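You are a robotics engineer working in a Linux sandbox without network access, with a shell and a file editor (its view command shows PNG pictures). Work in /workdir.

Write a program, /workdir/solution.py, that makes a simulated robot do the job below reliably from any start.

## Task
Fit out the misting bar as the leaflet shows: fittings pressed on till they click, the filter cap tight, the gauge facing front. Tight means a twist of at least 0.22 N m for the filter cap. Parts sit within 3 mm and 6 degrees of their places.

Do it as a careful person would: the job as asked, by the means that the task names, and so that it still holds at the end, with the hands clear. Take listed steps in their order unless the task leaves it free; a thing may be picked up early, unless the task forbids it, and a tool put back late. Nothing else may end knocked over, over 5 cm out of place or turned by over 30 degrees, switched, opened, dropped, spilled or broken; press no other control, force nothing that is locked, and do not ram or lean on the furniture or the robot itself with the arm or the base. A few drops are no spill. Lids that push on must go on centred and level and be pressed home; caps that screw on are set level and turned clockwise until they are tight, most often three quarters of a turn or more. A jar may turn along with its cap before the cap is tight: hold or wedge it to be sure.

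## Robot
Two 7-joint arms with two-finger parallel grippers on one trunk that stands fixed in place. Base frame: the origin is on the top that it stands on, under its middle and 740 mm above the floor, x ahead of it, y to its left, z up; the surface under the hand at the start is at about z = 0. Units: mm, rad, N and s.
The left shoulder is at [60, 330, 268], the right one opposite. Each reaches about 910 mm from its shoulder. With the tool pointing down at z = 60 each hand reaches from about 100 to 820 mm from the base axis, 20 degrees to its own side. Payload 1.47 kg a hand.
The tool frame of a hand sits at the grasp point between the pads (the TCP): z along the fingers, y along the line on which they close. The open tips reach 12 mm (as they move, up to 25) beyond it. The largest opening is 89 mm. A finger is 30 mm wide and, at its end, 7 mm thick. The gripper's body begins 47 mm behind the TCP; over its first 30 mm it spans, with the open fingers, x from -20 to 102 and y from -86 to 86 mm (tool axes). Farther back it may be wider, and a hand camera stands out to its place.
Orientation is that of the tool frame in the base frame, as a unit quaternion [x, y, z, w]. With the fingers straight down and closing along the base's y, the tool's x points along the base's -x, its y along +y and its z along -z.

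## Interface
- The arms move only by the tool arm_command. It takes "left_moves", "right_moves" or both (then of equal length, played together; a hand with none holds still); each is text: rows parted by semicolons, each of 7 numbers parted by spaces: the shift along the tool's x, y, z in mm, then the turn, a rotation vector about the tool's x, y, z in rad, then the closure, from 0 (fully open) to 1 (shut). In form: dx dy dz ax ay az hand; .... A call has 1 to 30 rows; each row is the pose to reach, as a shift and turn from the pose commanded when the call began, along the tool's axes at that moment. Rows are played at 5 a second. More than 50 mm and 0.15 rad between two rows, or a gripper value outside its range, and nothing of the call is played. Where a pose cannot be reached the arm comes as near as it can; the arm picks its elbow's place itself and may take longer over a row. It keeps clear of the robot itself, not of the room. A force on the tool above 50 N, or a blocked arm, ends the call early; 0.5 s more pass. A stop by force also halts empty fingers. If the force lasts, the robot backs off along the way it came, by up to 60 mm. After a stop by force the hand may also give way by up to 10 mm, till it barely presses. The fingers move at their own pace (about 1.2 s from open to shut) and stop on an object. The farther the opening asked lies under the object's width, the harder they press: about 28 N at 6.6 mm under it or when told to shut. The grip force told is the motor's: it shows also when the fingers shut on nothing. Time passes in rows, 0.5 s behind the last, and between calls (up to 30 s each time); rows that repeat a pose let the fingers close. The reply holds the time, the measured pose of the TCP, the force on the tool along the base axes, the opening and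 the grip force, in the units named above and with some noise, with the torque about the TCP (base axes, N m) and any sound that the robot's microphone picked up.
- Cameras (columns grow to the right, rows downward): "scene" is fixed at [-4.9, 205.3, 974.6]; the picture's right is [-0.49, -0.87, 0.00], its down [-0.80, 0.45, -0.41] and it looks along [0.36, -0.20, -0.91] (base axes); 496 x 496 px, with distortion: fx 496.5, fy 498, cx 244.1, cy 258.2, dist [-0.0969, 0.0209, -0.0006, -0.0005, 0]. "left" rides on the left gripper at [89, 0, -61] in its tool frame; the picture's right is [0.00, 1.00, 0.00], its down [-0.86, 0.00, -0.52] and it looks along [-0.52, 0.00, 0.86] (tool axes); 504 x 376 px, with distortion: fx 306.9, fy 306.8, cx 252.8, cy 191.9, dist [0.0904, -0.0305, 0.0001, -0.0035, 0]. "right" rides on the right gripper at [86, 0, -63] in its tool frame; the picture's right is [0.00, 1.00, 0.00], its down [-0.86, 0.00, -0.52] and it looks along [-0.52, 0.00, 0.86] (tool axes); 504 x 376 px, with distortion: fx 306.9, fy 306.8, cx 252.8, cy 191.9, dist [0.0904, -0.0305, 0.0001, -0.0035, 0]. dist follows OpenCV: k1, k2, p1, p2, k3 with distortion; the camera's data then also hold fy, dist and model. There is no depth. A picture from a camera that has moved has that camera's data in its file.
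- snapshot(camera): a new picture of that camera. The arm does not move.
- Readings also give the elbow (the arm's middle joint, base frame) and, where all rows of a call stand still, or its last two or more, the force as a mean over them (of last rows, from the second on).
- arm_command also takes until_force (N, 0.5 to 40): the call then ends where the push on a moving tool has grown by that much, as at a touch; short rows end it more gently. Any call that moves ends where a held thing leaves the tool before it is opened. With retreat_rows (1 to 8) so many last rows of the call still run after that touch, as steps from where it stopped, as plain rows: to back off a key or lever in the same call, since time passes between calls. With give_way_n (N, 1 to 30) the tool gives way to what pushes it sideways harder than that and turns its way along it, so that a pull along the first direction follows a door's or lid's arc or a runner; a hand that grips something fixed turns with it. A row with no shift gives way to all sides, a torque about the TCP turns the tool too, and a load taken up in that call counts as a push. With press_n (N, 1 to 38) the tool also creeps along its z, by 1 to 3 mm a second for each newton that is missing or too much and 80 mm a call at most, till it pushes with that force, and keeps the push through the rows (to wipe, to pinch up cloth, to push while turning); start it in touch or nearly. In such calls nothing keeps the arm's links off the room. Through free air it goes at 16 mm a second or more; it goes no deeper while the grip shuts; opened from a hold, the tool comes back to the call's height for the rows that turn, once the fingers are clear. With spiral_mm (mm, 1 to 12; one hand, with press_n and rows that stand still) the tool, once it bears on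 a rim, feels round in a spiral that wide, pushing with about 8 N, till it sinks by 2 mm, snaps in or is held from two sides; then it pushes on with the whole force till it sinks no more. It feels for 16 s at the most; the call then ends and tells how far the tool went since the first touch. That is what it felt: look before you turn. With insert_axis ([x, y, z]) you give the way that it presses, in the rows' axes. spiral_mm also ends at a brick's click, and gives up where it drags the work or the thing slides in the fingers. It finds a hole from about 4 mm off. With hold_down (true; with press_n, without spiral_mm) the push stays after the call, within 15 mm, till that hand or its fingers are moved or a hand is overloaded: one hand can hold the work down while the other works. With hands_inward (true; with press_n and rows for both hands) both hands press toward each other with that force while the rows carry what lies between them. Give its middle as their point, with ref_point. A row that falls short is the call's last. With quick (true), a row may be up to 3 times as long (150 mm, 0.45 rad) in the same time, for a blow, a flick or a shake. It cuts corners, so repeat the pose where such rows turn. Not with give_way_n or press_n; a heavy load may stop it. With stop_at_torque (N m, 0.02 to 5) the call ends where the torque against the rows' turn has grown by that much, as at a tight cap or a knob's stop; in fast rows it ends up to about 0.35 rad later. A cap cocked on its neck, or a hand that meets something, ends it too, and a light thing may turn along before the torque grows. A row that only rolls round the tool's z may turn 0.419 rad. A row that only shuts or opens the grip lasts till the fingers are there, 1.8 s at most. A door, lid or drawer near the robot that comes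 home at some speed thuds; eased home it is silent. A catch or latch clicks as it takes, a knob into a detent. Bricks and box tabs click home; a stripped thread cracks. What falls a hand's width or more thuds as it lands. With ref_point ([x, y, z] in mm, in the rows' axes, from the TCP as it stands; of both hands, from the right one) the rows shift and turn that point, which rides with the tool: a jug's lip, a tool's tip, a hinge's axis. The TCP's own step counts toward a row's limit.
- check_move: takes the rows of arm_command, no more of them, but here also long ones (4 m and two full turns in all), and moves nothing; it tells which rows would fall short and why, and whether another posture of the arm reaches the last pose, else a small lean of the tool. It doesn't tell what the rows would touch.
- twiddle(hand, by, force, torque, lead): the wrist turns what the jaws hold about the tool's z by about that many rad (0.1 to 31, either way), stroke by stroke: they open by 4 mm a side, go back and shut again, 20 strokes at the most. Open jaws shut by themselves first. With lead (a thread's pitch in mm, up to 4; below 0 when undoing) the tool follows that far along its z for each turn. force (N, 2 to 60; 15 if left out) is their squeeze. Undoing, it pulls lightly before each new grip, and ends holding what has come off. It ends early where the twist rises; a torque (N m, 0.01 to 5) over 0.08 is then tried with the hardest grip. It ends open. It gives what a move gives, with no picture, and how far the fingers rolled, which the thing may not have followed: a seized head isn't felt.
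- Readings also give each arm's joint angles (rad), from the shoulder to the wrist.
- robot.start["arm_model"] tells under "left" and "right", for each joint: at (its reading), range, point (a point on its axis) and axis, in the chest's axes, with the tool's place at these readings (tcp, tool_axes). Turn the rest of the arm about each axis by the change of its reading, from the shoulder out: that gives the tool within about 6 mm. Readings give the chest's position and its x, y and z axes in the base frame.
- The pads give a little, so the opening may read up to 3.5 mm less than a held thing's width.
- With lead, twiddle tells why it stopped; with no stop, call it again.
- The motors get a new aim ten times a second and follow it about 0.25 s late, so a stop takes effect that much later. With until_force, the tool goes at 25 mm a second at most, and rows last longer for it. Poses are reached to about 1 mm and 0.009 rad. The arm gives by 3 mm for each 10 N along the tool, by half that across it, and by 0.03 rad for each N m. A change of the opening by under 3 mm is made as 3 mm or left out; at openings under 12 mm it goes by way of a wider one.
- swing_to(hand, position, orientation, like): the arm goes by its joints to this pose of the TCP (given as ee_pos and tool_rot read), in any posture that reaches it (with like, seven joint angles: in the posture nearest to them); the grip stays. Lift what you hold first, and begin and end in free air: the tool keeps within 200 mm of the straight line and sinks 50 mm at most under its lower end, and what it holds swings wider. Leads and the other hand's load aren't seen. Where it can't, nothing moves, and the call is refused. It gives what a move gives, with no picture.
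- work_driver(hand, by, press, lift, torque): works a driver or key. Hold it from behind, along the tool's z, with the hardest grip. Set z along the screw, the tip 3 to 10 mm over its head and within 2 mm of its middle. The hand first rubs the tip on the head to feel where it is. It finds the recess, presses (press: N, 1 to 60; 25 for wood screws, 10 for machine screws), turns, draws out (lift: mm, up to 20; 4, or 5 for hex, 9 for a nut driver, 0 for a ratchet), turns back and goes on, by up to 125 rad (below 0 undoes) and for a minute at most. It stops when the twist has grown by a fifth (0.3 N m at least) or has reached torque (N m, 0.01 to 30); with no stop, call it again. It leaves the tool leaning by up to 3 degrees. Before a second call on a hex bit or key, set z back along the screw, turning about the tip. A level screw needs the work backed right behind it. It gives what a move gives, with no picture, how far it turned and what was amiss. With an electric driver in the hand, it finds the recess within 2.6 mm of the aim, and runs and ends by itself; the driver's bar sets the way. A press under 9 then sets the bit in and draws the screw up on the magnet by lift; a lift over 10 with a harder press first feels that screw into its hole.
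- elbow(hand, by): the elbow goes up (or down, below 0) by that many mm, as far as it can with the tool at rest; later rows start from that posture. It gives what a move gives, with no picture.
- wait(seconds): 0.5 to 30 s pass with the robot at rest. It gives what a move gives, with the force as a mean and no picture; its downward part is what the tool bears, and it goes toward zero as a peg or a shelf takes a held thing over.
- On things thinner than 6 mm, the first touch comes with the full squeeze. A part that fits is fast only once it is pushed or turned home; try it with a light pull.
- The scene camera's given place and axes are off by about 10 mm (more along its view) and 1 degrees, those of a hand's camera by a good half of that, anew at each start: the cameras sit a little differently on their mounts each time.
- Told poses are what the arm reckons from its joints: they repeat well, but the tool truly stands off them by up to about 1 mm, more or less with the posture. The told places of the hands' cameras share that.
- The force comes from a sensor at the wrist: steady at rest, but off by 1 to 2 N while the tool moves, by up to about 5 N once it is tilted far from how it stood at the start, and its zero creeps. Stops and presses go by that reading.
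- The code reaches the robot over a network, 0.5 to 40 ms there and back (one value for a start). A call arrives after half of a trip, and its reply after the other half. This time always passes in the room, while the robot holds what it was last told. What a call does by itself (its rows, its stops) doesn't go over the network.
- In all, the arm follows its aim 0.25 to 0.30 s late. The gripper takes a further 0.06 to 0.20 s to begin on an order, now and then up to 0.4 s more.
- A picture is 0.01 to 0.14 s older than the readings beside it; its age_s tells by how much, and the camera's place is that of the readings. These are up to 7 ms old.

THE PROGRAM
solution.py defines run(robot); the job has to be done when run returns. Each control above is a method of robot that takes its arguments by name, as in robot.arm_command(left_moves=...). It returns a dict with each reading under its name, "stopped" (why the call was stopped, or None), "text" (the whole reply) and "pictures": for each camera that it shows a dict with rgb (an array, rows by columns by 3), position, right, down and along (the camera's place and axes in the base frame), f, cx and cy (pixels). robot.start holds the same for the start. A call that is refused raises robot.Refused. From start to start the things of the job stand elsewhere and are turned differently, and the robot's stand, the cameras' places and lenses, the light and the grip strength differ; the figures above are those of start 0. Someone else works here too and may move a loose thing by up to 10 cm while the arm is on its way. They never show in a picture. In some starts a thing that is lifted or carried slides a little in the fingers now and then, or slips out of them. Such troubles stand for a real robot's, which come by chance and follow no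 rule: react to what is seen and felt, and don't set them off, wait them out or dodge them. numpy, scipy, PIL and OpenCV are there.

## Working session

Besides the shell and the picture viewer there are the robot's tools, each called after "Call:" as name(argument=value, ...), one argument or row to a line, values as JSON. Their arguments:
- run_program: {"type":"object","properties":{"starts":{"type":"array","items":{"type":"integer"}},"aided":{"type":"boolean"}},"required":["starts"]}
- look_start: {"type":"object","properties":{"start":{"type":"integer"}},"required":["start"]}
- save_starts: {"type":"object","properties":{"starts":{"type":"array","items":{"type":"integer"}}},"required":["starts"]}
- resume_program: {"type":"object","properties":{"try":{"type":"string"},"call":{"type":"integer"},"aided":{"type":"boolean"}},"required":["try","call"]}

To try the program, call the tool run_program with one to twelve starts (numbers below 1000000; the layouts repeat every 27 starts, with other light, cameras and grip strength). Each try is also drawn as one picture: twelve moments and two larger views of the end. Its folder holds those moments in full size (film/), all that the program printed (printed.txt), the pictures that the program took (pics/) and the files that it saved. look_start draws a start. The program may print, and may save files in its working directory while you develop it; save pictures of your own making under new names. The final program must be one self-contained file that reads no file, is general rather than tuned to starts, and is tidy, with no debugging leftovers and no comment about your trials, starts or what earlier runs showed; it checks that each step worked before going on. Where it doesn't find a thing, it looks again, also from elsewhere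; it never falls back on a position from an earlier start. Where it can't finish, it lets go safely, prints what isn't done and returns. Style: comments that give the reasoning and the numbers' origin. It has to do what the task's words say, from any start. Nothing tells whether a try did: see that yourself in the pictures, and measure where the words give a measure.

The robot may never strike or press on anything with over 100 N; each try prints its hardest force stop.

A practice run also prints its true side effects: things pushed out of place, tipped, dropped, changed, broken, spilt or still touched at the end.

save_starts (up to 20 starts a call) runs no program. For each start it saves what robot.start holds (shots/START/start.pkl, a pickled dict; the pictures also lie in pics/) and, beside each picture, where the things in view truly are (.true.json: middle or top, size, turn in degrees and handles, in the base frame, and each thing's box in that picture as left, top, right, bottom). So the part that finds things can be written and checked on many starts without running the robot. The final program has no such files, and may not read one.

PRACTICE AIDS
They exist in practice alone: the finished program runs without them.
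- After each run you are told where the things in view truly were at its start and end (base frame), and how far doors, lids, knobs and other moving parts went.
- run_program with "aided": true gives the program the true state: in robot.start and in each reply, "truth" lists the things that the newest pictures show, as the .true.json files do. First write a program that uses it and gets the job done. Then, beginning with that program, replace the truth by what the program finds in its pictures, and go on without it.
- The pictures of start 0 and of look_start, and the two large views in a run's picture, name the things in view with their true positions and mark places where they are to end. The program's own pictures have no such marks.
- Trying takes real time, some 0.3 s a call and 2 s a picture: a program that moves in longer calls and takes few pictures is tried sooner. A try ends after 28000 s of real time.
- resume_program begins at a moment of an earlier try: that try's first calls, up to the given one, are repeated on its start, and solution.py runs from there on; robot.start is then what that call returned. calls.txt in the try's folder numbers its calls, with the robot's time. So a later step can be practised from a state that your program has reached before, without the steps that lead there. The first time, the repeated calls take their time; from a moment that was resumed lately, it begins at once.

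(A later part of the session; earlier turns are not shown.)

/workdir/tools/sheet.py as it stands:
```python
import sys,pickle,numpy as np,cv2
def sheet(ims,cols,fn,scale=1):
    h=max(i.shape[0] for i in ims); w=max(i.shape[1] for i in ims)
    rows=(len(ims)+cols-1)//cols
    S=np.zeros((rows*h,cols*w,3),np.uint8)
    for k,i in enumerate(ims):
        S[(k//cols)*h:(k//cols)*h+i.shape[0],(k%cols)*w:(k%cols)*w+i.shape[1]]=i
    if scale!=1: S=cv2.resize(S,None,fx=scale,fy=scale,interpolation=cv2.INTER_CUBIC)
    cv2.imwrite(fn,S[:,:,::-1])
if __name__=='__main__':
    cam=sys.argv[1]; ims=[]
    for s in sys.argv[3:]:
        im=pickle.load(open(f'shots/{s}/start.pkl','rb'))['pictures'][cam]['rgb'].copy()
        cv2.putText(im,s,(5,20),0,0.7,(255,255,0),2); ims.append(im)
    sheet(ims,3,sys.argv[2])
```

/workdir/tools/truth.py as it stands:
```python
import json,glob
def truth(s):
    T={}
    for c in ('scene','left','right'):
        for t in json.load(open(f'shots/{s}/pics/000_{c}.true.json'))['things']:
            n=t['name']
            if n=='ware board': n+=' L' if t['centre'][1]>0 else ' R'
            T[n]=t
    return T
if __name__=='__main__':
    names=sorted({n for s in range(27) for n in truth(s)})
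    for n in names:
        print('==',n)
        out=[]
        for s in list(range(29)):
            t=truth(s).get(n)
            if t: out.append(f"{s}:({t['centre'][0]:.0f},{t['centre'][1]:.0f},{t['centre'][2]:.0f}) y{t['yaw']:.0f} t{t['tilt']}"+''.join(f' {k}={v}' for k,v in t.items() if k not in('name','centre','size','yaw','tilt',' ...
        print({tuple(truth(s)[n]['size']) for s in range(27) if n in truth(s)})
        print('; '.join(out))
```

```bash
cd /workdir && sed -i "s/y{t\['yaw'\]:.0f} t{t\['tilt'\]}/y{t.get('yaw',0):.0f} t{t.get('tilt')}/; s/tuple(truth(s)\[n\]\['size'\])/tuple(truth(s)[n].get('size',[]))/" tools/truth.py && python3 tools/truth.py | sed -n '/tea towel/,$p'; python3 tools/sheet.py left view/b.png 0 1 2 3 4 5 6 7 8 9 10 11;  python3 tools/sheet.py scene view/a.png 9 10 11 12 13 14 15 16 17; python3 tools/sheet.py scene view/c.png 18 19 20 21 22 23 24 25 26
```

```text
== tea towel
{()}
22:(283,-354,18) y0 tNone corners=[[205.0, -318.0, 8.0], [230.0, -446.0, 5.0], [366.0, -404.0, 3.0], [388.0, -242.0, 1.0]] top_z=58.0 own_corners=[[276.0, -341.0, 1.0], [230.0, -446.0, 5.0], [239.0, -439.0, 14.0], [391.0, -278.0, 1.0]] lies_open=0.3
== ware board L
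{(200.0, 240.0, 26.0)}
0:(310,290,13) y-90 t0; 1:(292,294,13) y-84 t0; 2:(310,290,13) y-90 t0; 3:(310,290,13) y-90 t0; 4:(310,290,13) y-90 t0; 5:(310,290,13) y-90 t0; 6:(315,298,13) y-91 t0; 8:(313,297,13) y-88 t0; 9:(315,200,13) y-88 t0; 10:(310,290,13) y-90 t0; 11:(310,440,13) y-90 t0; 12:(310,290,13) y-90 t0; 13:(310,290,13) y-90 t0; 14:(310,290,13) y-90 t0; 15:(305,287,13) y-83 t0; 16:(310,190,13) y-90 t0; 17:(308,292,13) y-91 t0; 18:(310,290,13) y-90 t0; 19:(304,562,13) y-97 t0; 20:(310,290,13) y-90 t0; 21:(310,190,13) y-90 t0; 22:(310,490,13) y-90 t0; 23:(303,283,13) y-86 t0; 24:(310,290,13) y-90 t0; 25:(310,290,13) y-90 t0; 26:(301,293,13) y-89 t0; 27:(310,290,13) y-90 t0; 28:(292,294,13) y-84 t0
== ware board R
{(200.0, 240.0, 26.0)}
1:(308,-265,13) y-91 t0; 2:(306,-291,13) y-97 t0; 4:(311,-299,13) y-89 t0; 5:(286,-268,13) y-79 t0; 6:(312,-309,13) y-91 t0; 8:(299,-263,13) y-90 t0; 9:(305,-392,13) y-90 t0; 10:(301,-301,13) y-95 t0; 11:(294,-98,13) y-85 t0; 12:(305,-293,13) y-91 t0; 14:(303,-283,13) y-88 t0; 15:(309,-316,13) y-85 t0; 16:(310,-390,13) y-91 t0; 17:(278,-302,13) y-73 t0; 18:(314,-284,13) y-91 t0; 19:(308,-55,13) y-90 t0; 20:(306,-280,13) y-94 t0; 21:(310,-390,13) y-90 t0; 23:(285,-286,13) y-99 t0; 24:(317,-310,13) y-91 t0; 25:(299,-304,13) y-83 t0; 26:(304,-281,13) y-87 t0; 27:(305,-303,13) y-96 t0; 28:(308,-265,13) y-91 t0
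== yellow mist nozzle
{(19.0, 19.0, 32.0)}
0:(467,238,9) y13 t90; 1:(400,208,18) y-19 t90; 2:(312,292,18) y119 t91; 3:(228,328,18) y120 t91; 4:(171,256,9) y-163 t91; 5:(428,160,9) y111 t91; 6:(337,240,18) y-112 t91; 8:(286,363,18) y171 t91; 9:(355,181,18) y-159 t91; 10:(383,178,14) y-47 t112; 11:(361,303,9) y-154 t91; 12:(198,158,9) y-86 t91; 13:(268,297,18) y117 t91; 14:(365,163,9) y4 t91; 15:(440,330,9) y29 t91; 16:(277,149,18) y-58 t91; 17:(197,263,18) y78 t91; 18:(219,162,9) y-93 t90; 19:(150,600,9) y3 t91; 20:(351,225,18) y105 t91; 21:(273,248,18) y138 t91; 22:(354,372,9) y-62 t91; 23:(192,286,18) y68 t91; 24:(421,163,9) y-175 t91; 25:(434,300,14) y-32 t72; 26:(337,334,18) y158 t90; 27:(467,239,9) y13 t90; 28:(400,208,18) y-19 t90
== yellow riser pipe
{(21.0, 21.0, 101.0)}
0:(390,290,61) y-90 t0; 1:(371,303,61) y-84 t0; 2:(390,290,61) y-90 t0; 3:(390,290,61) y-90 t0; 4:(390,290,61) y-90 t0; 5:(390,290,61) y-90 t0; 6:(395,296,61) y-91 t0; 7:(390,290,61) y-90 t0; 8:(393,300,61) y-88 t0; 9:(395,203,61) y-88 t0; 10:(390,290,61) y-90 t0; 11:(390,440,61) y-90 t0; 12:(390,290,61) y-90 t0; 13:(390,290,61) y-90 t0; 14:(390,290,61) y-90 t0; 15:(384,297,61) y-83 t0; 16:(390,190,61) y-90 t0; 17:(388,291,61) y-91 t0; 18:(390,290,61) y-90 t0; 19:(384,551,61) y-97 t0; 20:(390,290,61) y-90 t0; 21:(390,190,61) y-90 t0; 22:(390,490,61) y-90 t0; 23:(383,289,61) y-86 t0; 24:(390,290,61) y-90 t0; 25:(390,290,61) y-90 t0; 26:(381,294,61) y-89 t0; 27:(390,290,61) y-90 t0; 28:(371,303,61) y-84 t0
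```

View /workdir/view/a.png

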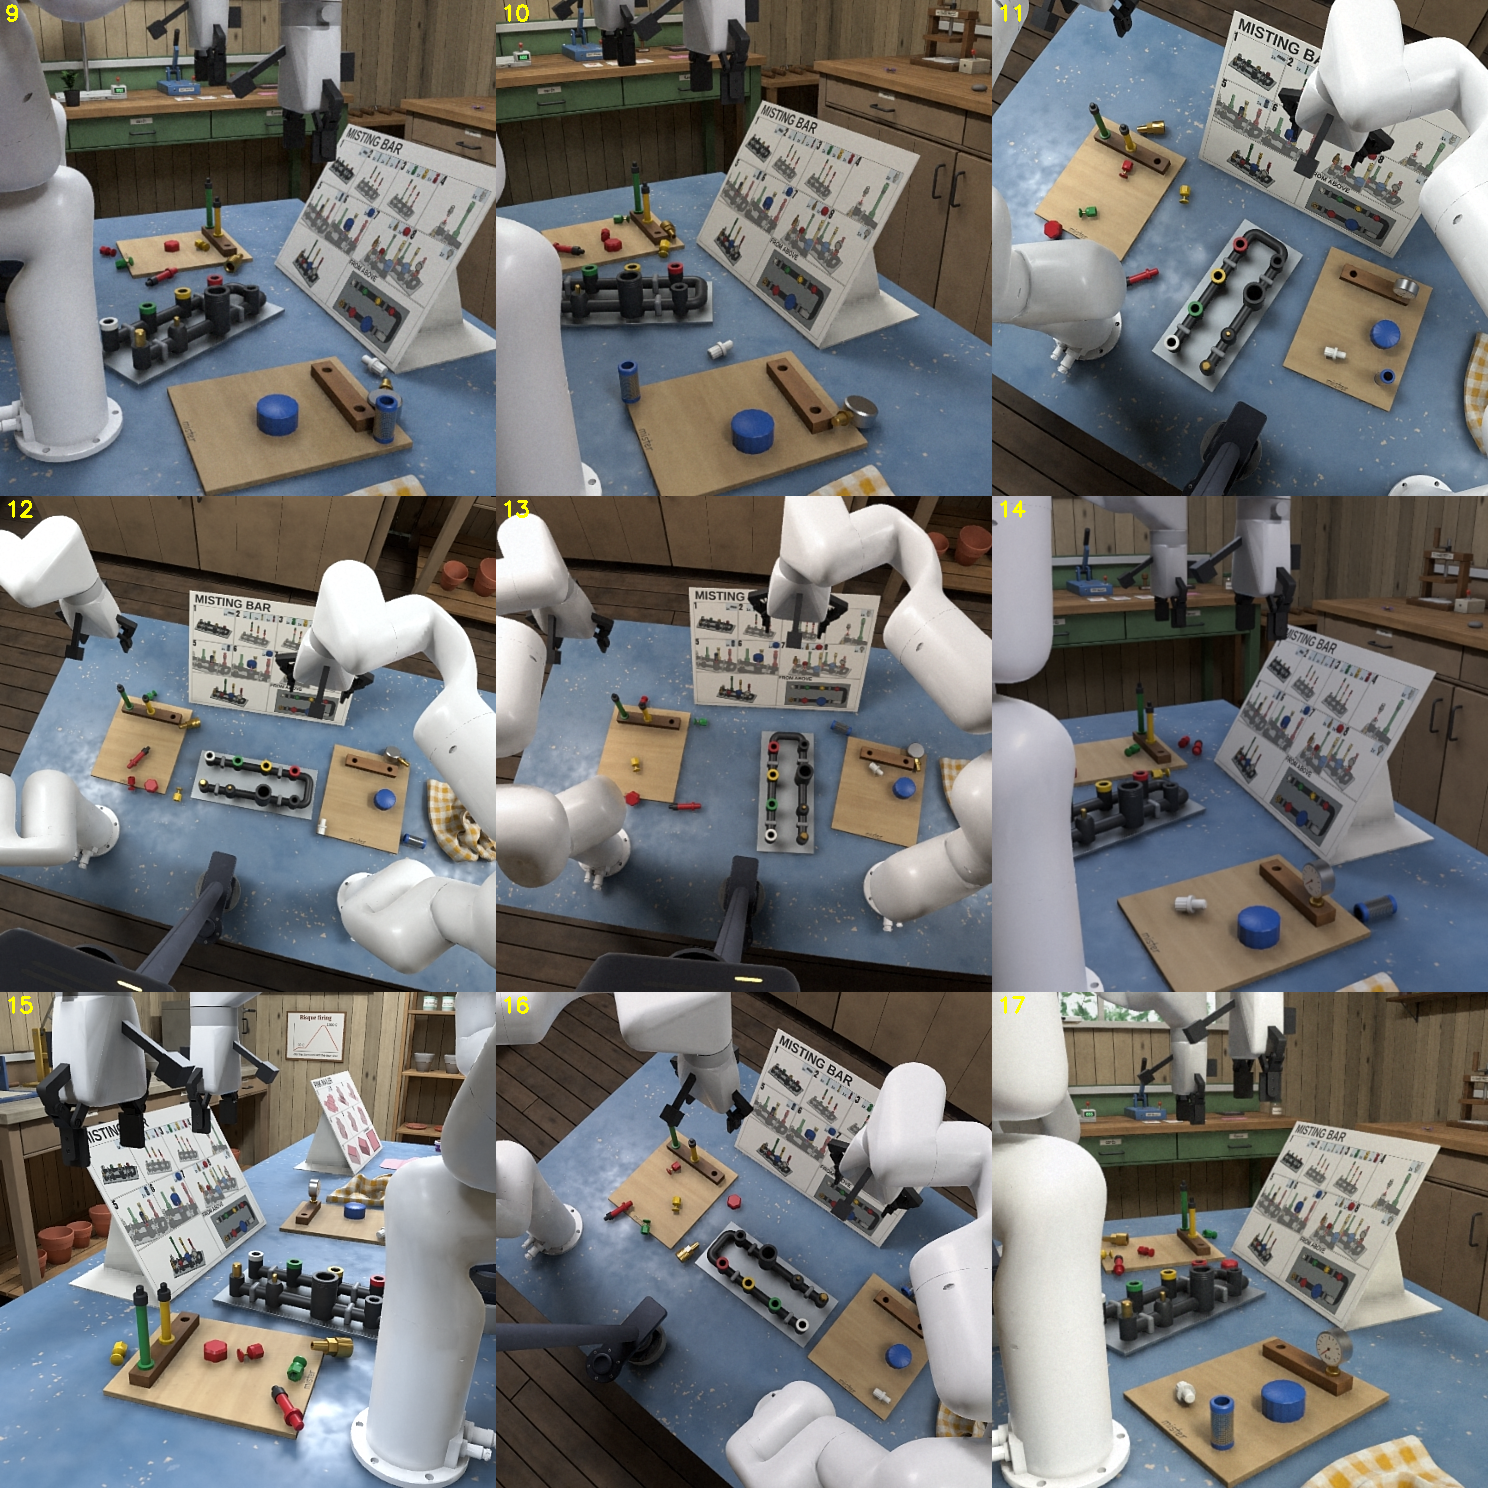

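View /workdir/view/c.png

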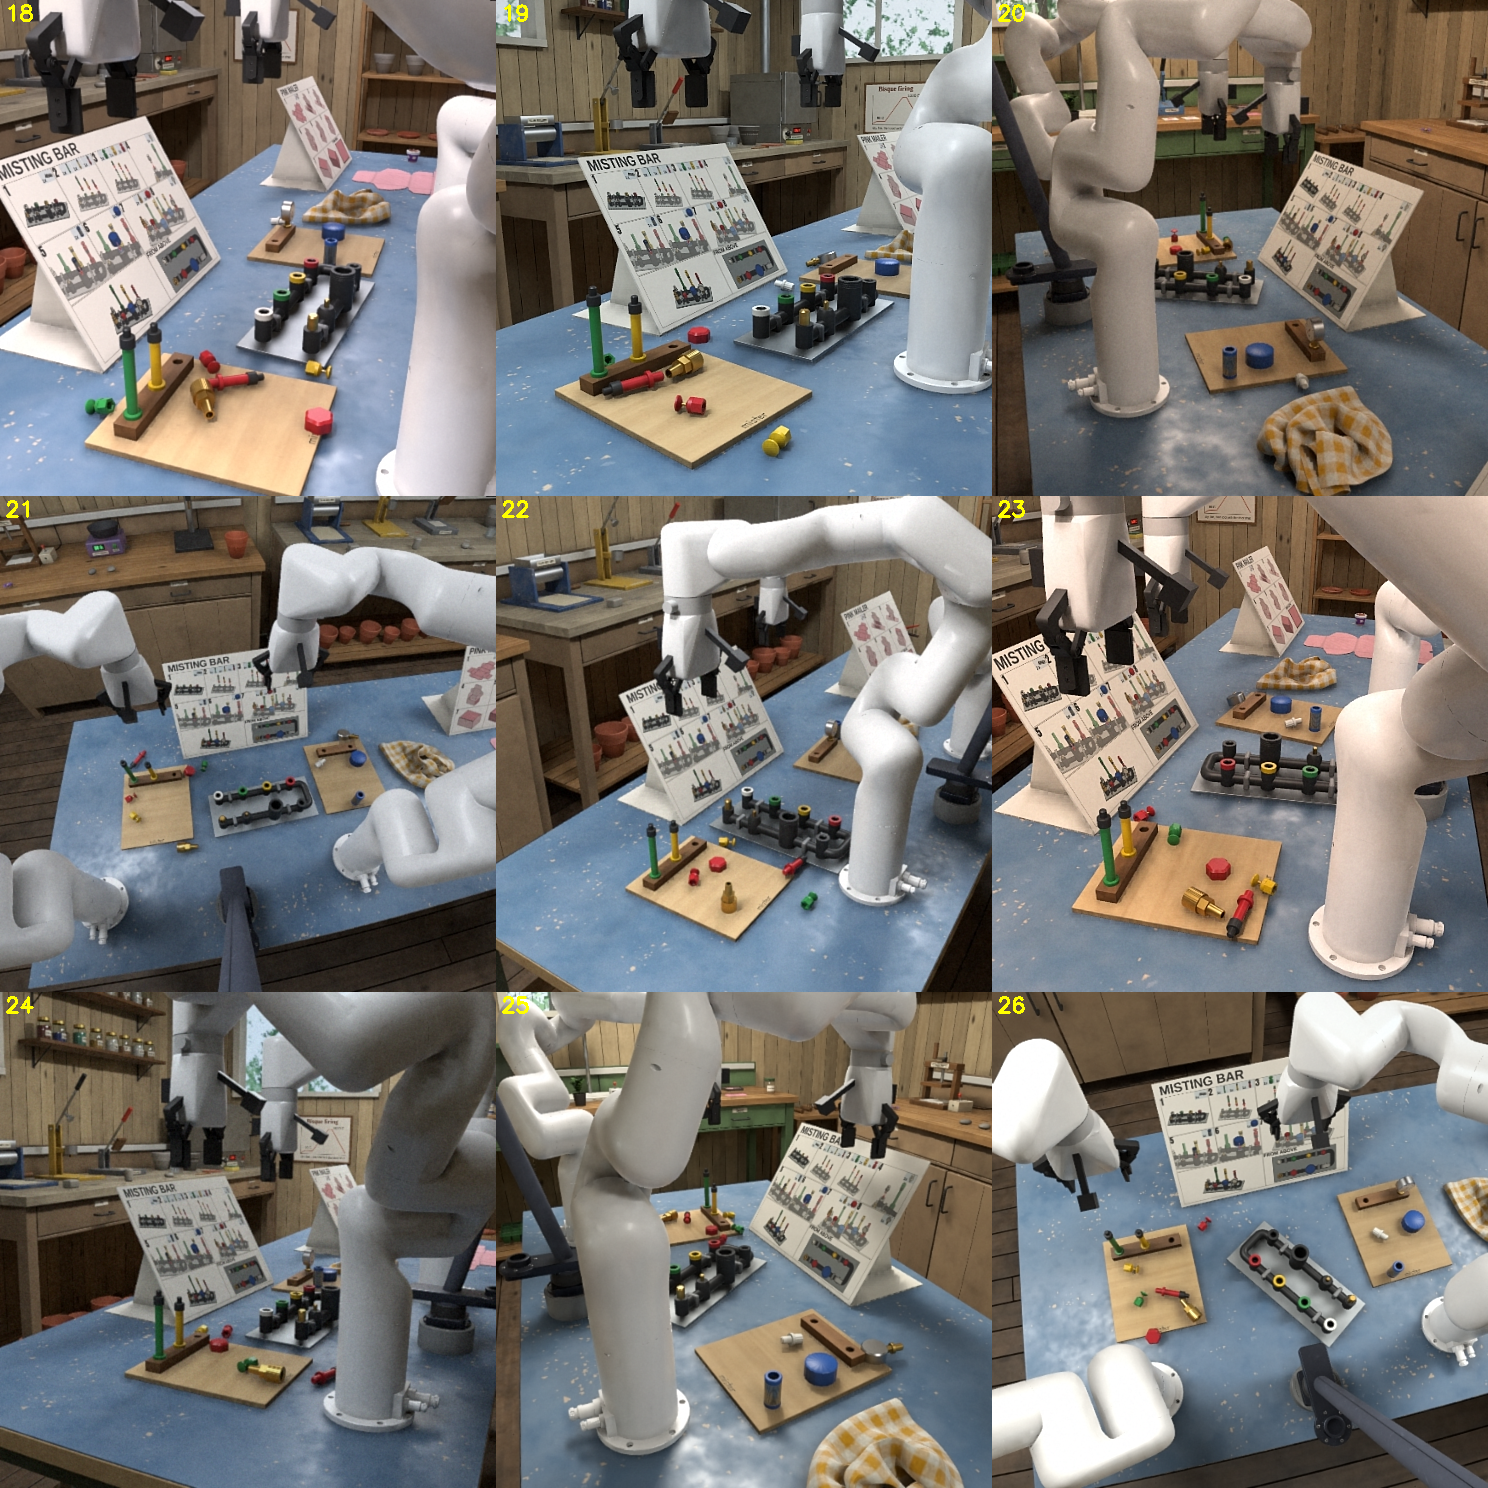

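```bash
cd /workdir && mkdir -p exp && cat > exp/base0.py <<'E'
import numpy as np, cv2, pickle, time
from scipy.spatial.transform import Rotation as Rot
np.set_printoptions(precision=2, suppress=True, linewidth=160)
def unit(v):
    v=np.asarray(v,float); return v/np.linalg.norm(v)
def frame(z,x):
    z=unit(z); x=unit(np.asarray(x,float)-z*(z@np.asarray(x,float))); return np.column_stack([x,np.cross(z,x),z])
def down(yaw=0.0):
    return Rot.from_euler('z',yaw).as_matrix()@np.diag([-1.,1,-1])
CAMP=np.array([87,0,-62.]); CAMR=np.array([[0,1,0],[-0.8555,0,-0.5177],[-0.5177,0,0.8555]]).T
class Bot:
    def __init__(s,robot):
        s.r=robot; s.last=robot.start; s.grip={'left':0.,'right':0.}; s.log=[]
    def pose(s,h):
        return np.array(s.last[h+'_ee_pos'],float),Rot.from_quat(s.last[h+'_tool_rot']).as_matrix()
    def move(s,h,p,R=None,grip=None,step=45,rstep=0.14,hold=0,**kw):
        for _ in range(4):
            p0,R0=s.pose(h)
            if R is None: R=R0
            if grip is not None: s.grip[h]=grip
            d=R0.T@(np.asarray(p,float)-p0); w=Rot.from_matrix(R0.T@R).as_rotvec()
            n=max(1,int(np.ceil(max(np.linalg.norm(d)/step,np.linalg.norm(w)/rstep))))
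            ts=[(k+1)/n for k in range(n)]+[1]*hold
            rows=['%.2f %.2f %.2f %.4f %.4f %.4f %.3f'%(*(d*t),*(w*t),s.grip[h]) for t in ts[:30]]
            s.last=s.r.arm_command(**{h+'_moves':';'.join(rows)},**kw)
            if s.last['stopped']: print('STOP',s.last['stopped']); break
            if n<=30: break
        return s.last
    def look(s,h,eye,target,downdir):
        # camera at eye looking at target; picture's down as near to downdir as possible
        a=unit(np.asarray(target,float)-eye); dn=unit(downdir-a*(a@downdir)); C=np.column_stack([np.cross(dn,a),dn,a])
        R=C@CAMR.T; p=np.asarray(eye,float)-R@CAMP
        return p,R
    def snap(s,h,tag=''):
        r=s.r.snapshot(camera=h); 
        s.log.append((tag,h,r)); return r
    def save(s,fn='log.pkl'):
        pickle.dump(s.log,open(fn,'wb'))
E
cat > exp/e1.py <<'E'
def run(robot):
    b=Bot(robot)
    import os; print(os.getcwd(), [m for m in dir(robot) if not m.startswith('_')])
    T={t['name']:t for t in robot.start['truth']} if isinstance(robot.start['truth'],list) else robot.start['truth']
    print(T.keys())
    r=b.move('right',[380,-29,380],hold=1)
    print(r['text']); print({k:(v if k!='pictures' else list(v)) for k,v in r.items() if k not in('text','truth')})
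    n=unit([-0.83,-0.07,0.55]); up=unit([0.55,0.05,0.83]); side=np.cross(up,n)
    c=np.array([548,-22,133.])
    for v in (65,-15,-80):
        for u in (-130,0,130):
            tgt=c+up*v+side*u*(1 if v!=-15 else -1)
            eye=tgt+unit(n+[0,0,0.15])*205
            p,R=b.look('right',eye,tgt,up)
            t0=time.time()
            b.move('right',p,R,hold=1); t1=time.time()
            r=b.snap('right'); print(p,r['right_ee_pos'],r['t'],t1-t0,time.time()-t1)
    print(r['text']); print({k:(v if k!='pictures' else list(v)) for k,v in r.items() if k not in('text','truth')})
    b.save()
E
cat exp/base0.py exp/e1.py > solution.py
```

```text
(no output)
```

Call:
run_program(
  starts=[0],
  aided=true,
)

```text
start 0: the program crashed; ended at 3 s after 3 calls; force stops 0; side effects: none; picture: runs/004_start0/film.png
truly, at the start (base frame, mm): misting bar stand middle [277.0, -33.0, 37.0], turned 179.0 degrees; filter screen middle [267.0, -199.0, 34.0], turned 42.0 degrees; red riser pipe middle [332.0, 173.0, 14.0], turned -149.0 degrees; red mist nozzle middle [323.0, 242.0, 18.0], turned -90.0 degrees; yellow riser pipe middle [390.0, 290.0, 61.0], turned -90.0 degrees; yellow mist nozzle middle [467.0, 238.0, 9.0], turned 13.0 degrees; green riser pipe middle [390.0, 350.0, 74.0], turned -90.0 degrees; green mist nozzle middle [317.0, 316.0, 18.0], turned 132.0 degrees; filter cap middle [300.0, -348.0, 22.0], turned -96.0 degrees; pressure gauge middle [379.0, -357.0, 47.0], turned -96.0 degrees; end stopper middle [224.0, -357.0, 20.0], turned -29.0 degrees; tap grip middle [415.0, 152.0, 8.0], turned -116.0 degrees; hose coupling middle [173.0, 258.0, 13.0], turned -177.0 degrees; leaflet middle [568.0, -20.0, 133.0], turned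 -85.0 degrees; ware board middle [310.0, 290.0, 13.0], turned -90.0 degrees
truly, at the end (base frame, mm): misting bar stand middle [277.0, -33.0, 37.0], turned 179.0 degrees; filter screen middle [267.0, -199.0, 34.0], turned 42.0 degrees; red riser pipe middle [332.0, 173.0, 14.0], turned -149.0 degrees; red mist nozzle middle [323.0, 242.0, 18.0], turned -90.0 degrees; yellow riser pipe middle [390.0, 290.0, 61.0], turned -90.0 degrees; yellow mist nozzle middle [467.0, 238.0, 9.0], turned 13.0 degrees; green riser pipe middle [390.0, 350.0, 74.0], turned -90.0 degrees; green mist nozzle middle [317.0, 316.0, 18.0], turned 132.0 degrees; filter cap middle [300.0, -348.0, 22.0], turned -96.0 degrees; pressure gauge middle [379.0, -357.0, 47.0], turned -96.0 degrees; end stopper middle [224.0, -357.0, 20.0], turned -29.0 degrees; tap grip middle [415.0, 152.0, 8.0], turned -116.0 degrees; hose coupling middle [173.0, 258.0, 13.0], turned -177.0 degrees; leaflet middle [568.0, -20.0, 133.0], turned -85.0 degrees; ware board middle [310.0, 290.0, 13.0], turned -90.0 degrees
/workdir/runs/004_start0 ['Refused', 'start']
dict_keys(['misting bar stand', 'filter screen', 'red riser pipe', 'red mist nozzle', 'yellow riser pipe', 'yellow mist nozzle', 'green riser pipe', 'green mist nozzle', 'filter cap', 'pressure gauge', 'end stopper', 'tap grip', 'hose coupling', 'leaflet', 'ware board'])
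t: 1.2
left_ee_pos: [353.1, 298.0, 349.0]
left_tool_rot: [-0.001, 1.0, -0.002, 0.0]
left_contact_force: [0.1, 0.1, -0.2]
left_wrist_torque: [-0.01, 0.01, 0.0]
left_finger_gap: 88.8
left_gripper_force: 0.0
left_joint angles: [1.22, -0.906, -0.653, 2.208, -0.501, 1.705, -2.436]
left_elbow: [18.8, 533.1, 481.9]
right_ee_pos: [379.5, -29.5, 380.0]
right_tool_rot: [0.0, 1.0, 0.0, 0.0]
right_contact_force: [0.1, 0.0, -0.1]
right_wrist_torque: [0.01, 0.02, 0.0]
right_finger_gap: 88.8
right_gripper_force: 0.0
right_joint angles: [0.457, -0.126, 0.274, 1.737, 0.033, 1.525, -2.416]
right_elbow: [66.1, -311.1, 565.1]
right joints allow a turn about the tool's z of: [5.411, -0.524]
chest position: [-0.0, -0.1, 267.9]
chest axes: [[1.0, 0.0, 0.0], [0.0, 1.0, 0.0], [0.0, 0.0, 1.0]]
{'stopped': None, 't': 1.2, 'left_ee_pos': [353.1, 298.0, 349.0], 'left_tool_rot': [-0.001, 1.0, -0.002, 0.0], 'left_contact_force': [0.1, 0.1, -0.2], 'left_wrist_torque': [-0.01, 0.01, 0.0], 'left_finger_gap': 88.8, 'left_gripper_force': 0.0, 'left_joint angles': [1.22, -0.906, -0.653, 2.208, -0.501, 1.705, -2.436], 'left_elbow': [18.8, 533.1, 481.9], 'right_ee_pos': [379.5, -29.5, 380.0], 'right_tool_rot': [0.0, 1.0, 0.0, 0.0], 'right_contact_force': [0.1, 0.0, -0.1], 'right_wrist_torque': [0.01, 0.02, 0.0], 'right_finger_gap': 88.8, 'right_gripper_force': 0.0, 'right_joint angles': [0.457, -0.126, 0.274, 1.737, 0.033, 1.525, -2.416], 'right_elbow': [66.1, -311.1, 565.1], "right joints allow a turn about the tool's z of": [5.411, -0.524], 'chest position': [-0.0, -0.1, 267.9], 'chest axes': [[1.0, 0.0, 0.0], [0.0, 1.0, 0.0], [0.0, 0.0, 1.0]], 'pictures': []}
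Traceback (most recent call last):
  File "solution.py", line 55, in run
    r=b.snap('right'); print(p,r['right_ee_pos'],r['t'],t1-t0,time.time()-t1)
                               ~^^^^^^^^^^^^^^^^
KeyError: 'right_ee_pos'
```

```bash
cd /workdir && sed -i "s/r=b.snap('right'); print(p,r\['right_ee_pos'\],r\['t'\]/r=b.snap('right'); print(p,b.last['right_ee_pos'],b.last['t']/" exp/e1.py && sed -i "s/s.log.append((tag,h,r))/s.log.append((tag,h,r,s.last))/" exp/base0.py && cat exp/base0.py exp/e1.py > solution.py; ls -R runs/004_start0 | head -30; cat runs/004_start0/calls.txt
```

```text
runs/004_start0:
calls.txt
film
film.png
pics
printed.txt
solution.py

runs/004_start0/film:
00_0s.png
01_0s.png
02_0s.png
03_0s.png
04_0s.png
05_0s.png
06_3s.png
07_3s.png
08_3s.png
09_3s.png
10_3s.png
11_3s.png

runs/004_start0/pics:
000_left.json
000_left.png
000_right.json
000_right.png
000_scene.json
000_scene.png
003_right.json
1 1.2 s arm_command
2 3.1 s arm_command
3 3.2 s snapshot
```

Call:
run_program(
  starts=[0],
  aided=true,
)

```text
start 0: the program ran to its end; ended at 14 s after 19 calls; force stops 0; side effects: none; picture: runs/005_start0/film.png
truly, at the start (base frame, mm): misting bar stand middle [277.0, -33.0, 37.0], turned 179.0 degrees; filter screen middle [267.0, -199.0, 34.0], turned 42.0 degrees; red riser pipe middle [332.0, 173.0, 14.0], turned -149.0 degrees; red mist nozzle middle [323.0, 242.0, 18.0], turned -90.0 degrees; yellow riser pipe middle [390.0, 290.0, 61.0], turned -90.0 degrees; yellow mist nozzle middle [467.0, 238.0, 9.0], turned 13.0 degrees; green riser pipe middle [390.0, 350.0, 74.0], turned -90.0 degrees; green mist nozzle middle [317.0, 316.0, 18.0], turned 132.0 degrees; filter cap middle [300.0, -348.0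, 22.0], turned -96.0 degrees; pressure gauge middle [379.0, -357.0, 47.0], turned -96.0 degrees; end stopper middle [224.0, -357.0, 20.0], turned -29.0 degrees; tap grip middle [415.0, 152.0, 8.0], turned -116.0 degrees; hose coupling middle [173.0, 258.0, 13.0], turned -177.0 degrees; leaflet middle [568.0, -20.0, 133.0], turned -85.0 degrees; ware board middle [310.0, 290.0, 13.0], turned -90.0 degrees
truly, at the end (base frame, mm): misting bar stand middle [277.0, -33.0, 37.0], turned 179.0 degrees; filter screen middle [267.0, -199.0, 34.0], turned 42.0 degrees; red riser pipe middle [332.0, 173.0, 14.0], turned -149.0 degrees; red mist nozzle middle [323.0, 242.0, 18.0], turned -90.0 degrees; yellow riser pipe middle [390.0, 290.0, 61.0], turned -90.0 degrees; yellow mist nozzle middle [467.0, 238.0, 9.0], turned 13.0 degrees; green riser pipe middle [390.0, 350.0, 74.0], turned -90.0 degrees; green mist nozzle middle [317.0, 316.0, 18.0], turned 132.0 degrees; filter cap middle [300.0, -348.0, 22.0], turned -96.0 degrees; pressure gauge middle [379.0, -357.0, 47.0], turned -96.0 degrees; end stopper middle [224.0, -357.0, 20.0], turned -29.0 degrees; tap grip middle [415.0, 152.0, 8.0], turned -116.0 degrees; hose coupling middle [173.0, 258.0, 13.0], turned -177.0 degrees; leaflet middle [568.0, -20.0, 133.0], turned -85.0 degrees; ware board middle [305.0, -303.0, 13.0], turned -96.0 degrees; ware board middle [310.0, 290.0, 13.0], turned -90.0 degrees

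left_ee_pos: [353.1, 298.0, 349.0]
left_tool_rot: [-0.001, 1.0, -0.002, 0.0]
left_contact_force: [0.1, 0.1, -0.2]
left_wrist_torque: [-0.01, 0.01, 0.0]
left_finger_gap: 88.8
left_gripper_force: 0.0
left_joint angles: [1.22, -0.906, -0.653, 2.208, -0.501, 1.705, -2.436]
left_elbow: [18.8, 533.1, 481.9]
right_ee_pos: [379.5, -29.5, 380.0]
right_tool_rot: [0.0, 1.0, 0.0, 0.0]
right_contact_force: [0.1, 0.0, -0.1]
right_wrist_torque: [0.01, 0.02, 0.0]
right_finger_gap: 88.8
right_gripper_force: 0.0
right_joint angles: [0.457, -0.126, 0.274, 1.737, 0.033, 1.525, -2.416]
right_elbow: [66.1, -311.1, 565.1]
right joints allow a turn about the tool's z of: [5.411, -0.524]
chest position: [-0.0, -0.1, 267.9]
chest axes: [[1.0, 0.0, 0.0], [0.0, 1.0, 0.0], [0.0, 0.0, 1.0]]
{'stopped': None, 't': 1.2, 'left_ee_pos': [353.1, 298.0, 349.0], 'left_tool_rot': [-0.001, 1.0, -0.002, 0.0], 'left_contact_force': [0.1, 0.1, -0.2], 'left_wrist_torque': [-0.01, 0.01, 0.0], 'left_finger_gap': 88.8, 'left_gripper_force': 0.0, 'left_joint angles': [1.22, -0.906, -0.653, 2.208, -0.501, 1.705, -2.436], 'left_elbow': [18.8, 533.1, 481.9], 'right_ee_pos': [379.5, -29.5, 380.0], 'right_tool_rot': [0.0, 1.0, 0.0, 0.0], 'right_contact_force': [0.1, 0.0, -0.1], 'right_wrist_torque': [0.01, 0.02, 0.0], 'right_finger_gap': 88.8, 'right_gripper_force': 0.0, 'right_joint angles': [0.457, -0.126, 0.274, 1.737, 0.033, 1.525, -2.416], 'right_elbow': [66.1, -311.1, 565.1], "right joints allow a turn about the tool's z of": [5.411, -0.524], 'chest position': [-0.0, -0.1, 267.9], 'chest axes': [[1.0, 0.0, 0.0], [0.0, 1.0, 0.0], [0.0, 0.0, 1.0]], 'pictures': []}
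[518.22 106.34 287.91] [518.6, 107.4, 288.0] 3.1 1.288086175918579 0.5878987312316895
[529.4  -23.18 288.3 ] [528.9, -23.9, 287.4] 4.6 1.001647710800171 0.43418097496032715
[ 540.58 -152.7   288.69] [540.4, -153.0, 289.3] 6.2 1.130819320678711 0.7911767959594727
[ 496.45 -156.71  222.09] [496.2, -156.0, 221.8] 7.4 0.8340723514556885 0.43752479553222656
[485.27 -27.19 221.7 ] [486.3, -27.3, 222.7] 8.8 1.0975010395050049 0.4727652072906494
[474.08 102.33 221.3 ] [473.8, 102.6, 220.9] 10.2 1.0554296970367432 0.4251899719238281
[438.22  99.07 167.19] [438.1, 98.8, 166.4] 11.4 0.90572190284729 0.6092302799224854
[449.41 -30.45 167.58] [449.3, -30.7, 168.0] 12.9 0.9600474834442139 0.4099137783050537
[ 460.59 -159.97  167.97] [460.9, -160.5, 168.2] 14.4 1.000004768371582 0.4586203098297119
taken
{'stopped': None, 'taken': '', 'pictures': ['right']}
```

```bash
cd /workdir && cat > tools/showlog.py <<'E'
import sys,pickle,numpy as np,cv2,glob
sys.path.insert(0,'tools')
from sheet import sheet
L=pickle.load(open(glob.glob(f'runs/{sys.argv[1]}*/log.pkl')[0],'rb'))
cols=int(sys.argv[2]); scale=float(sys.argv[3]); idx=[int(a) for a in sys.argv[4:]] or range(len(L))
ims=[]
for i in idx:
    tag,h,r=L[i][:3]
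    im=r['pictures'][h]['rgb'][::-1,::-1].copy()
    cv2.putText(im,f'{i} {tag}',(5,15),0,0.5,(255,0,255),1); ims.append(im)
sheet(ims,cols,'view/a.png',scale)
E
python3 tools/showlog.py 005 3 1.3 0 1 2 5 4 3 6 7 8
```

```text
(no output)
```

View /workdir/view/a.png

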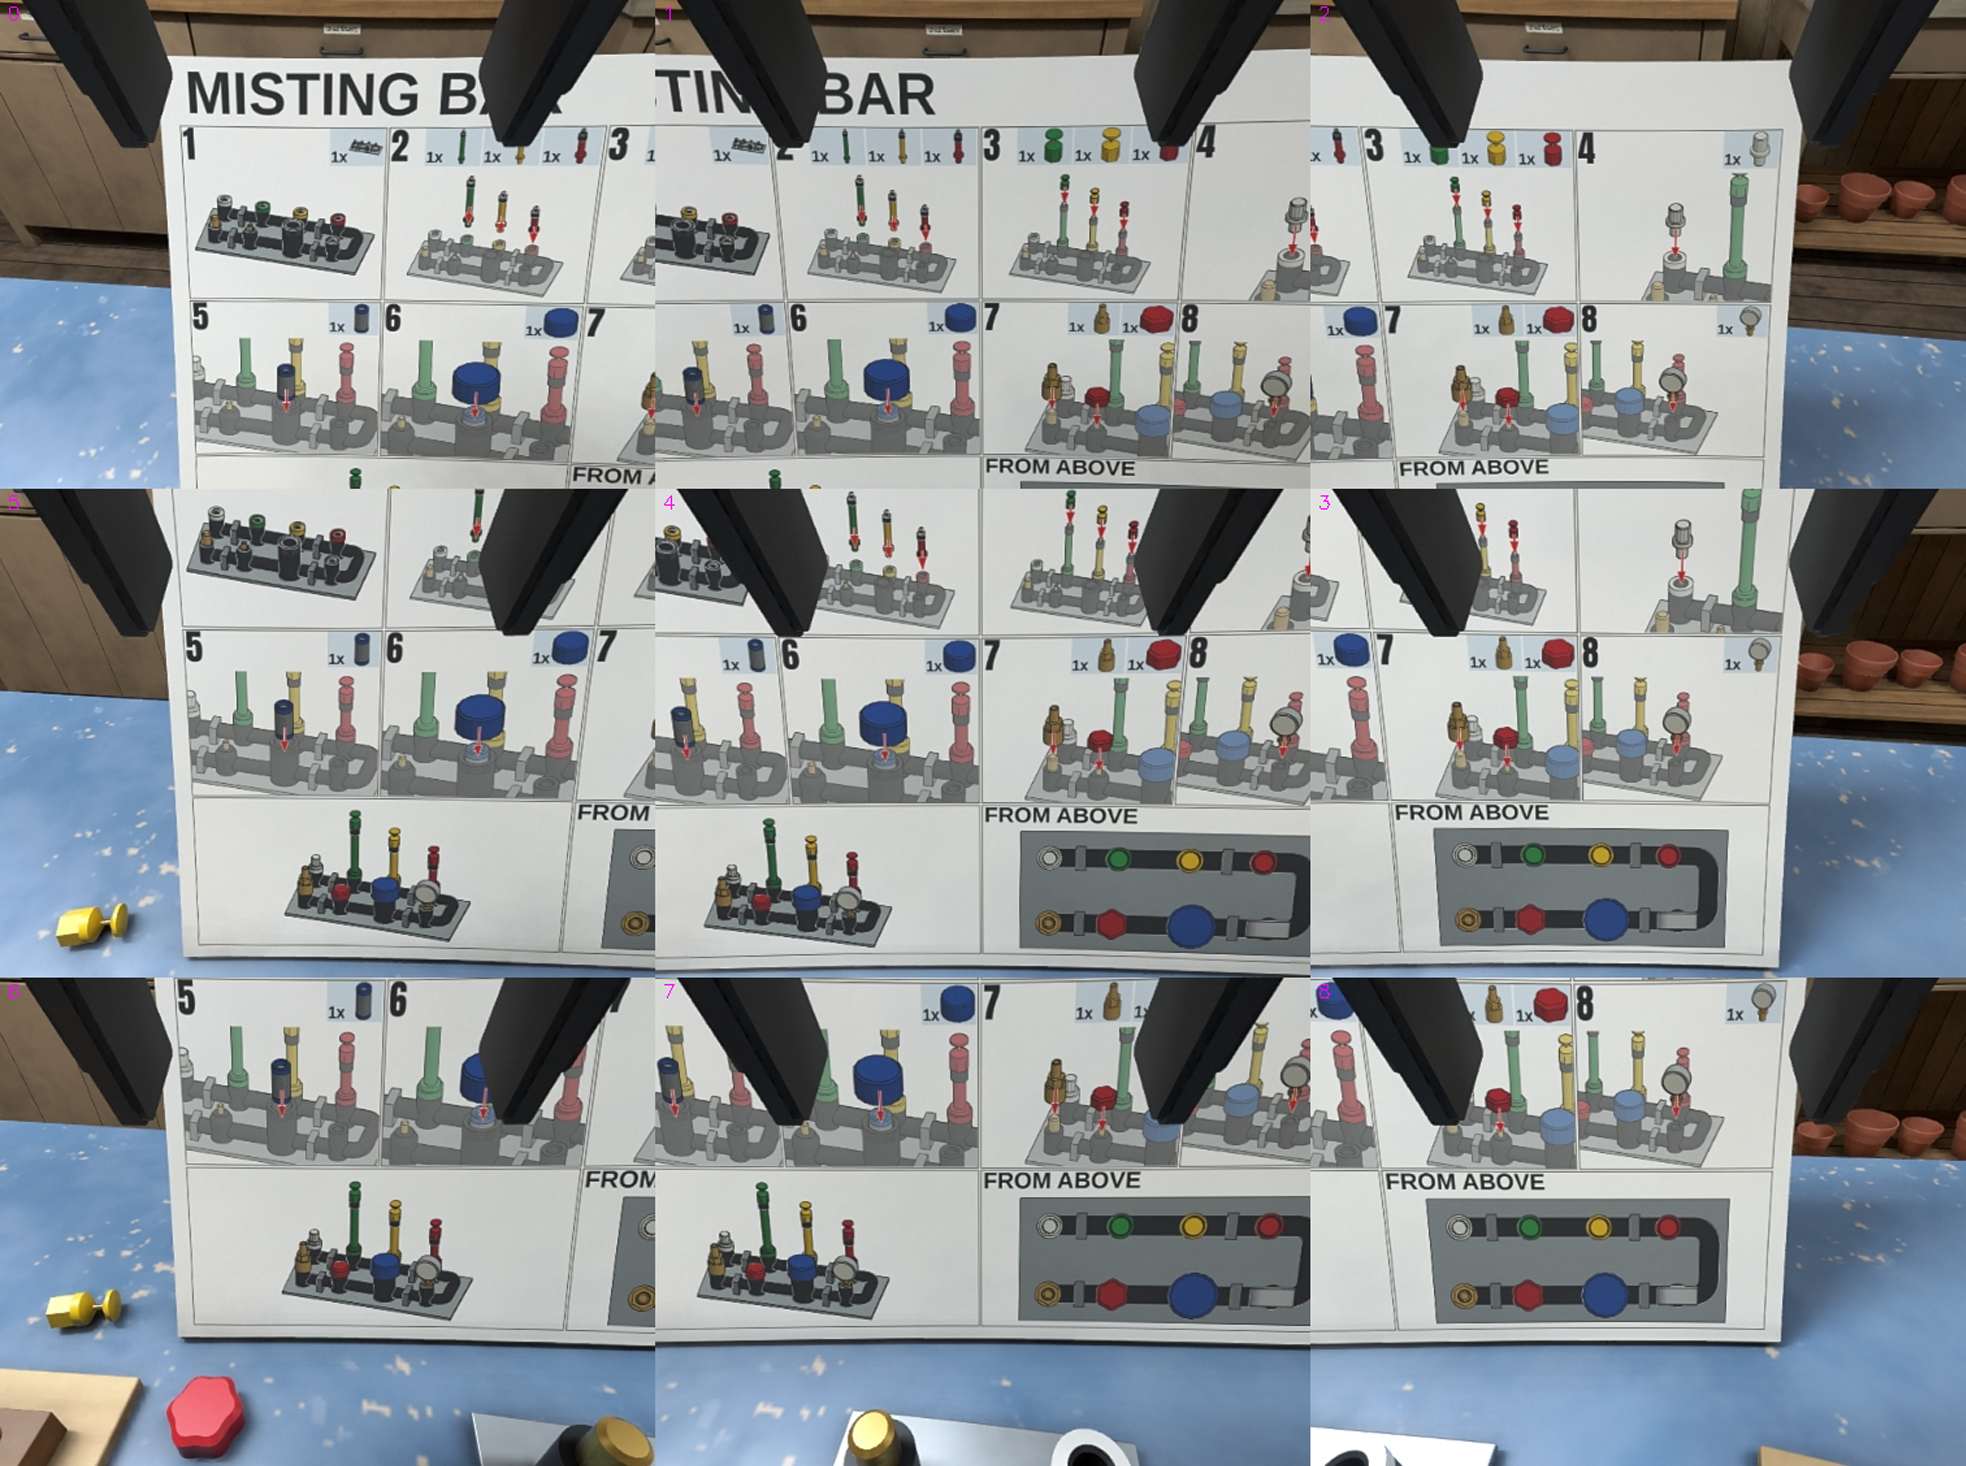

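```bash
cd /workdir && cat > exp/e2.py <<'E'
def view(b,h,tgt,az,el,d,tag):
    # az: direction from target to the camera (deg), el: elevation
    a,e=np.radians([az,el]); u=np.array([np.cos(a)*np.cos(e),np.sin(a)*np.cos(e),np.sin(e)])
    p,R=b.look(h,np.asarray(tgt,float)+u*d,tgt,-np.array([np.cos(a),np.sin(a),0])*np.sin(e)+np.array([0,0,np.cos(e)]))
    b.move(h,p,R,hold=2); b.snap(h,tag); print(tag,p,np.array(b.last[h+'_ee_pos'])-p,b.last[h+'_joint angles'])
def run(robot):
    b=Bot(robot)
    b.move('right',[330,-100,330])
    view(b,'right',[277,-33,30],180,85,380,'all')
    view(b,'right',[277,-33,30],270,85,260,'top')
    for x in (360,280,200):
        view(b,'right',[x,-33,45],270,88,180,'top')
    for x in (200,280,360):
        view(b,'right',[x,-50,40],270,45,190,'side')
    view(b,'right',[267,-199,34],270,50,170,'screen')
    view(b,'right',[267,-199,34],200,80,160,'screen')
    view(b,'right',[300,-348,25],180,80,150,'cap')
    view(b,'right',[224,-357,20],150,85,140,'stopper')
    b.move('right',[330,-340,160],down())
    view(b,'right',[379,-357,55],174,40,170,'gauge')
    view(b,'right',[379,-357,55],120,50,170,'gauge')
    view(b,'right',[379,-357,55],84,40,170,'gauge')
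    view(b,'right',[379,-357,55],174,88,170,'gauge')
    b.move('right',[330,-340,250],down())
    b.move('left',[330,250,300])
    view(b,'left',[310,260,20],180,85,380,'all')
    view(b,'left',[390,320,75],180,40,200,'risers')
    b.move('left',[330,230,200],down())
    view(b,'left',[323,242,18],180,88,150,'rednoz')
    view(b,'left',[332,173,14],150,88,150,'redriser')
    view(b,'left',[415,152,8],180,60,160,'tap')
    view(b,'left',[415,152,8],180,88,150,'tap')
    b.move('left',[300,150,200],down(-1.3))
    view(b,'left',[277,0,40],90,45,190,'side')
    view(b,'left',[370,0,40],90,45,190,'side')
    view(b,'left',[190,0,40],80,50,190,'side')
    b.move('left',[250,200,200],down(-1.3))
    view(b,'left',[173,258,13],80,88,150,'coupling')
    b.save()
E
cat exp/base0.py exp/e2.py > solution.py
```

```text
(no output)
```

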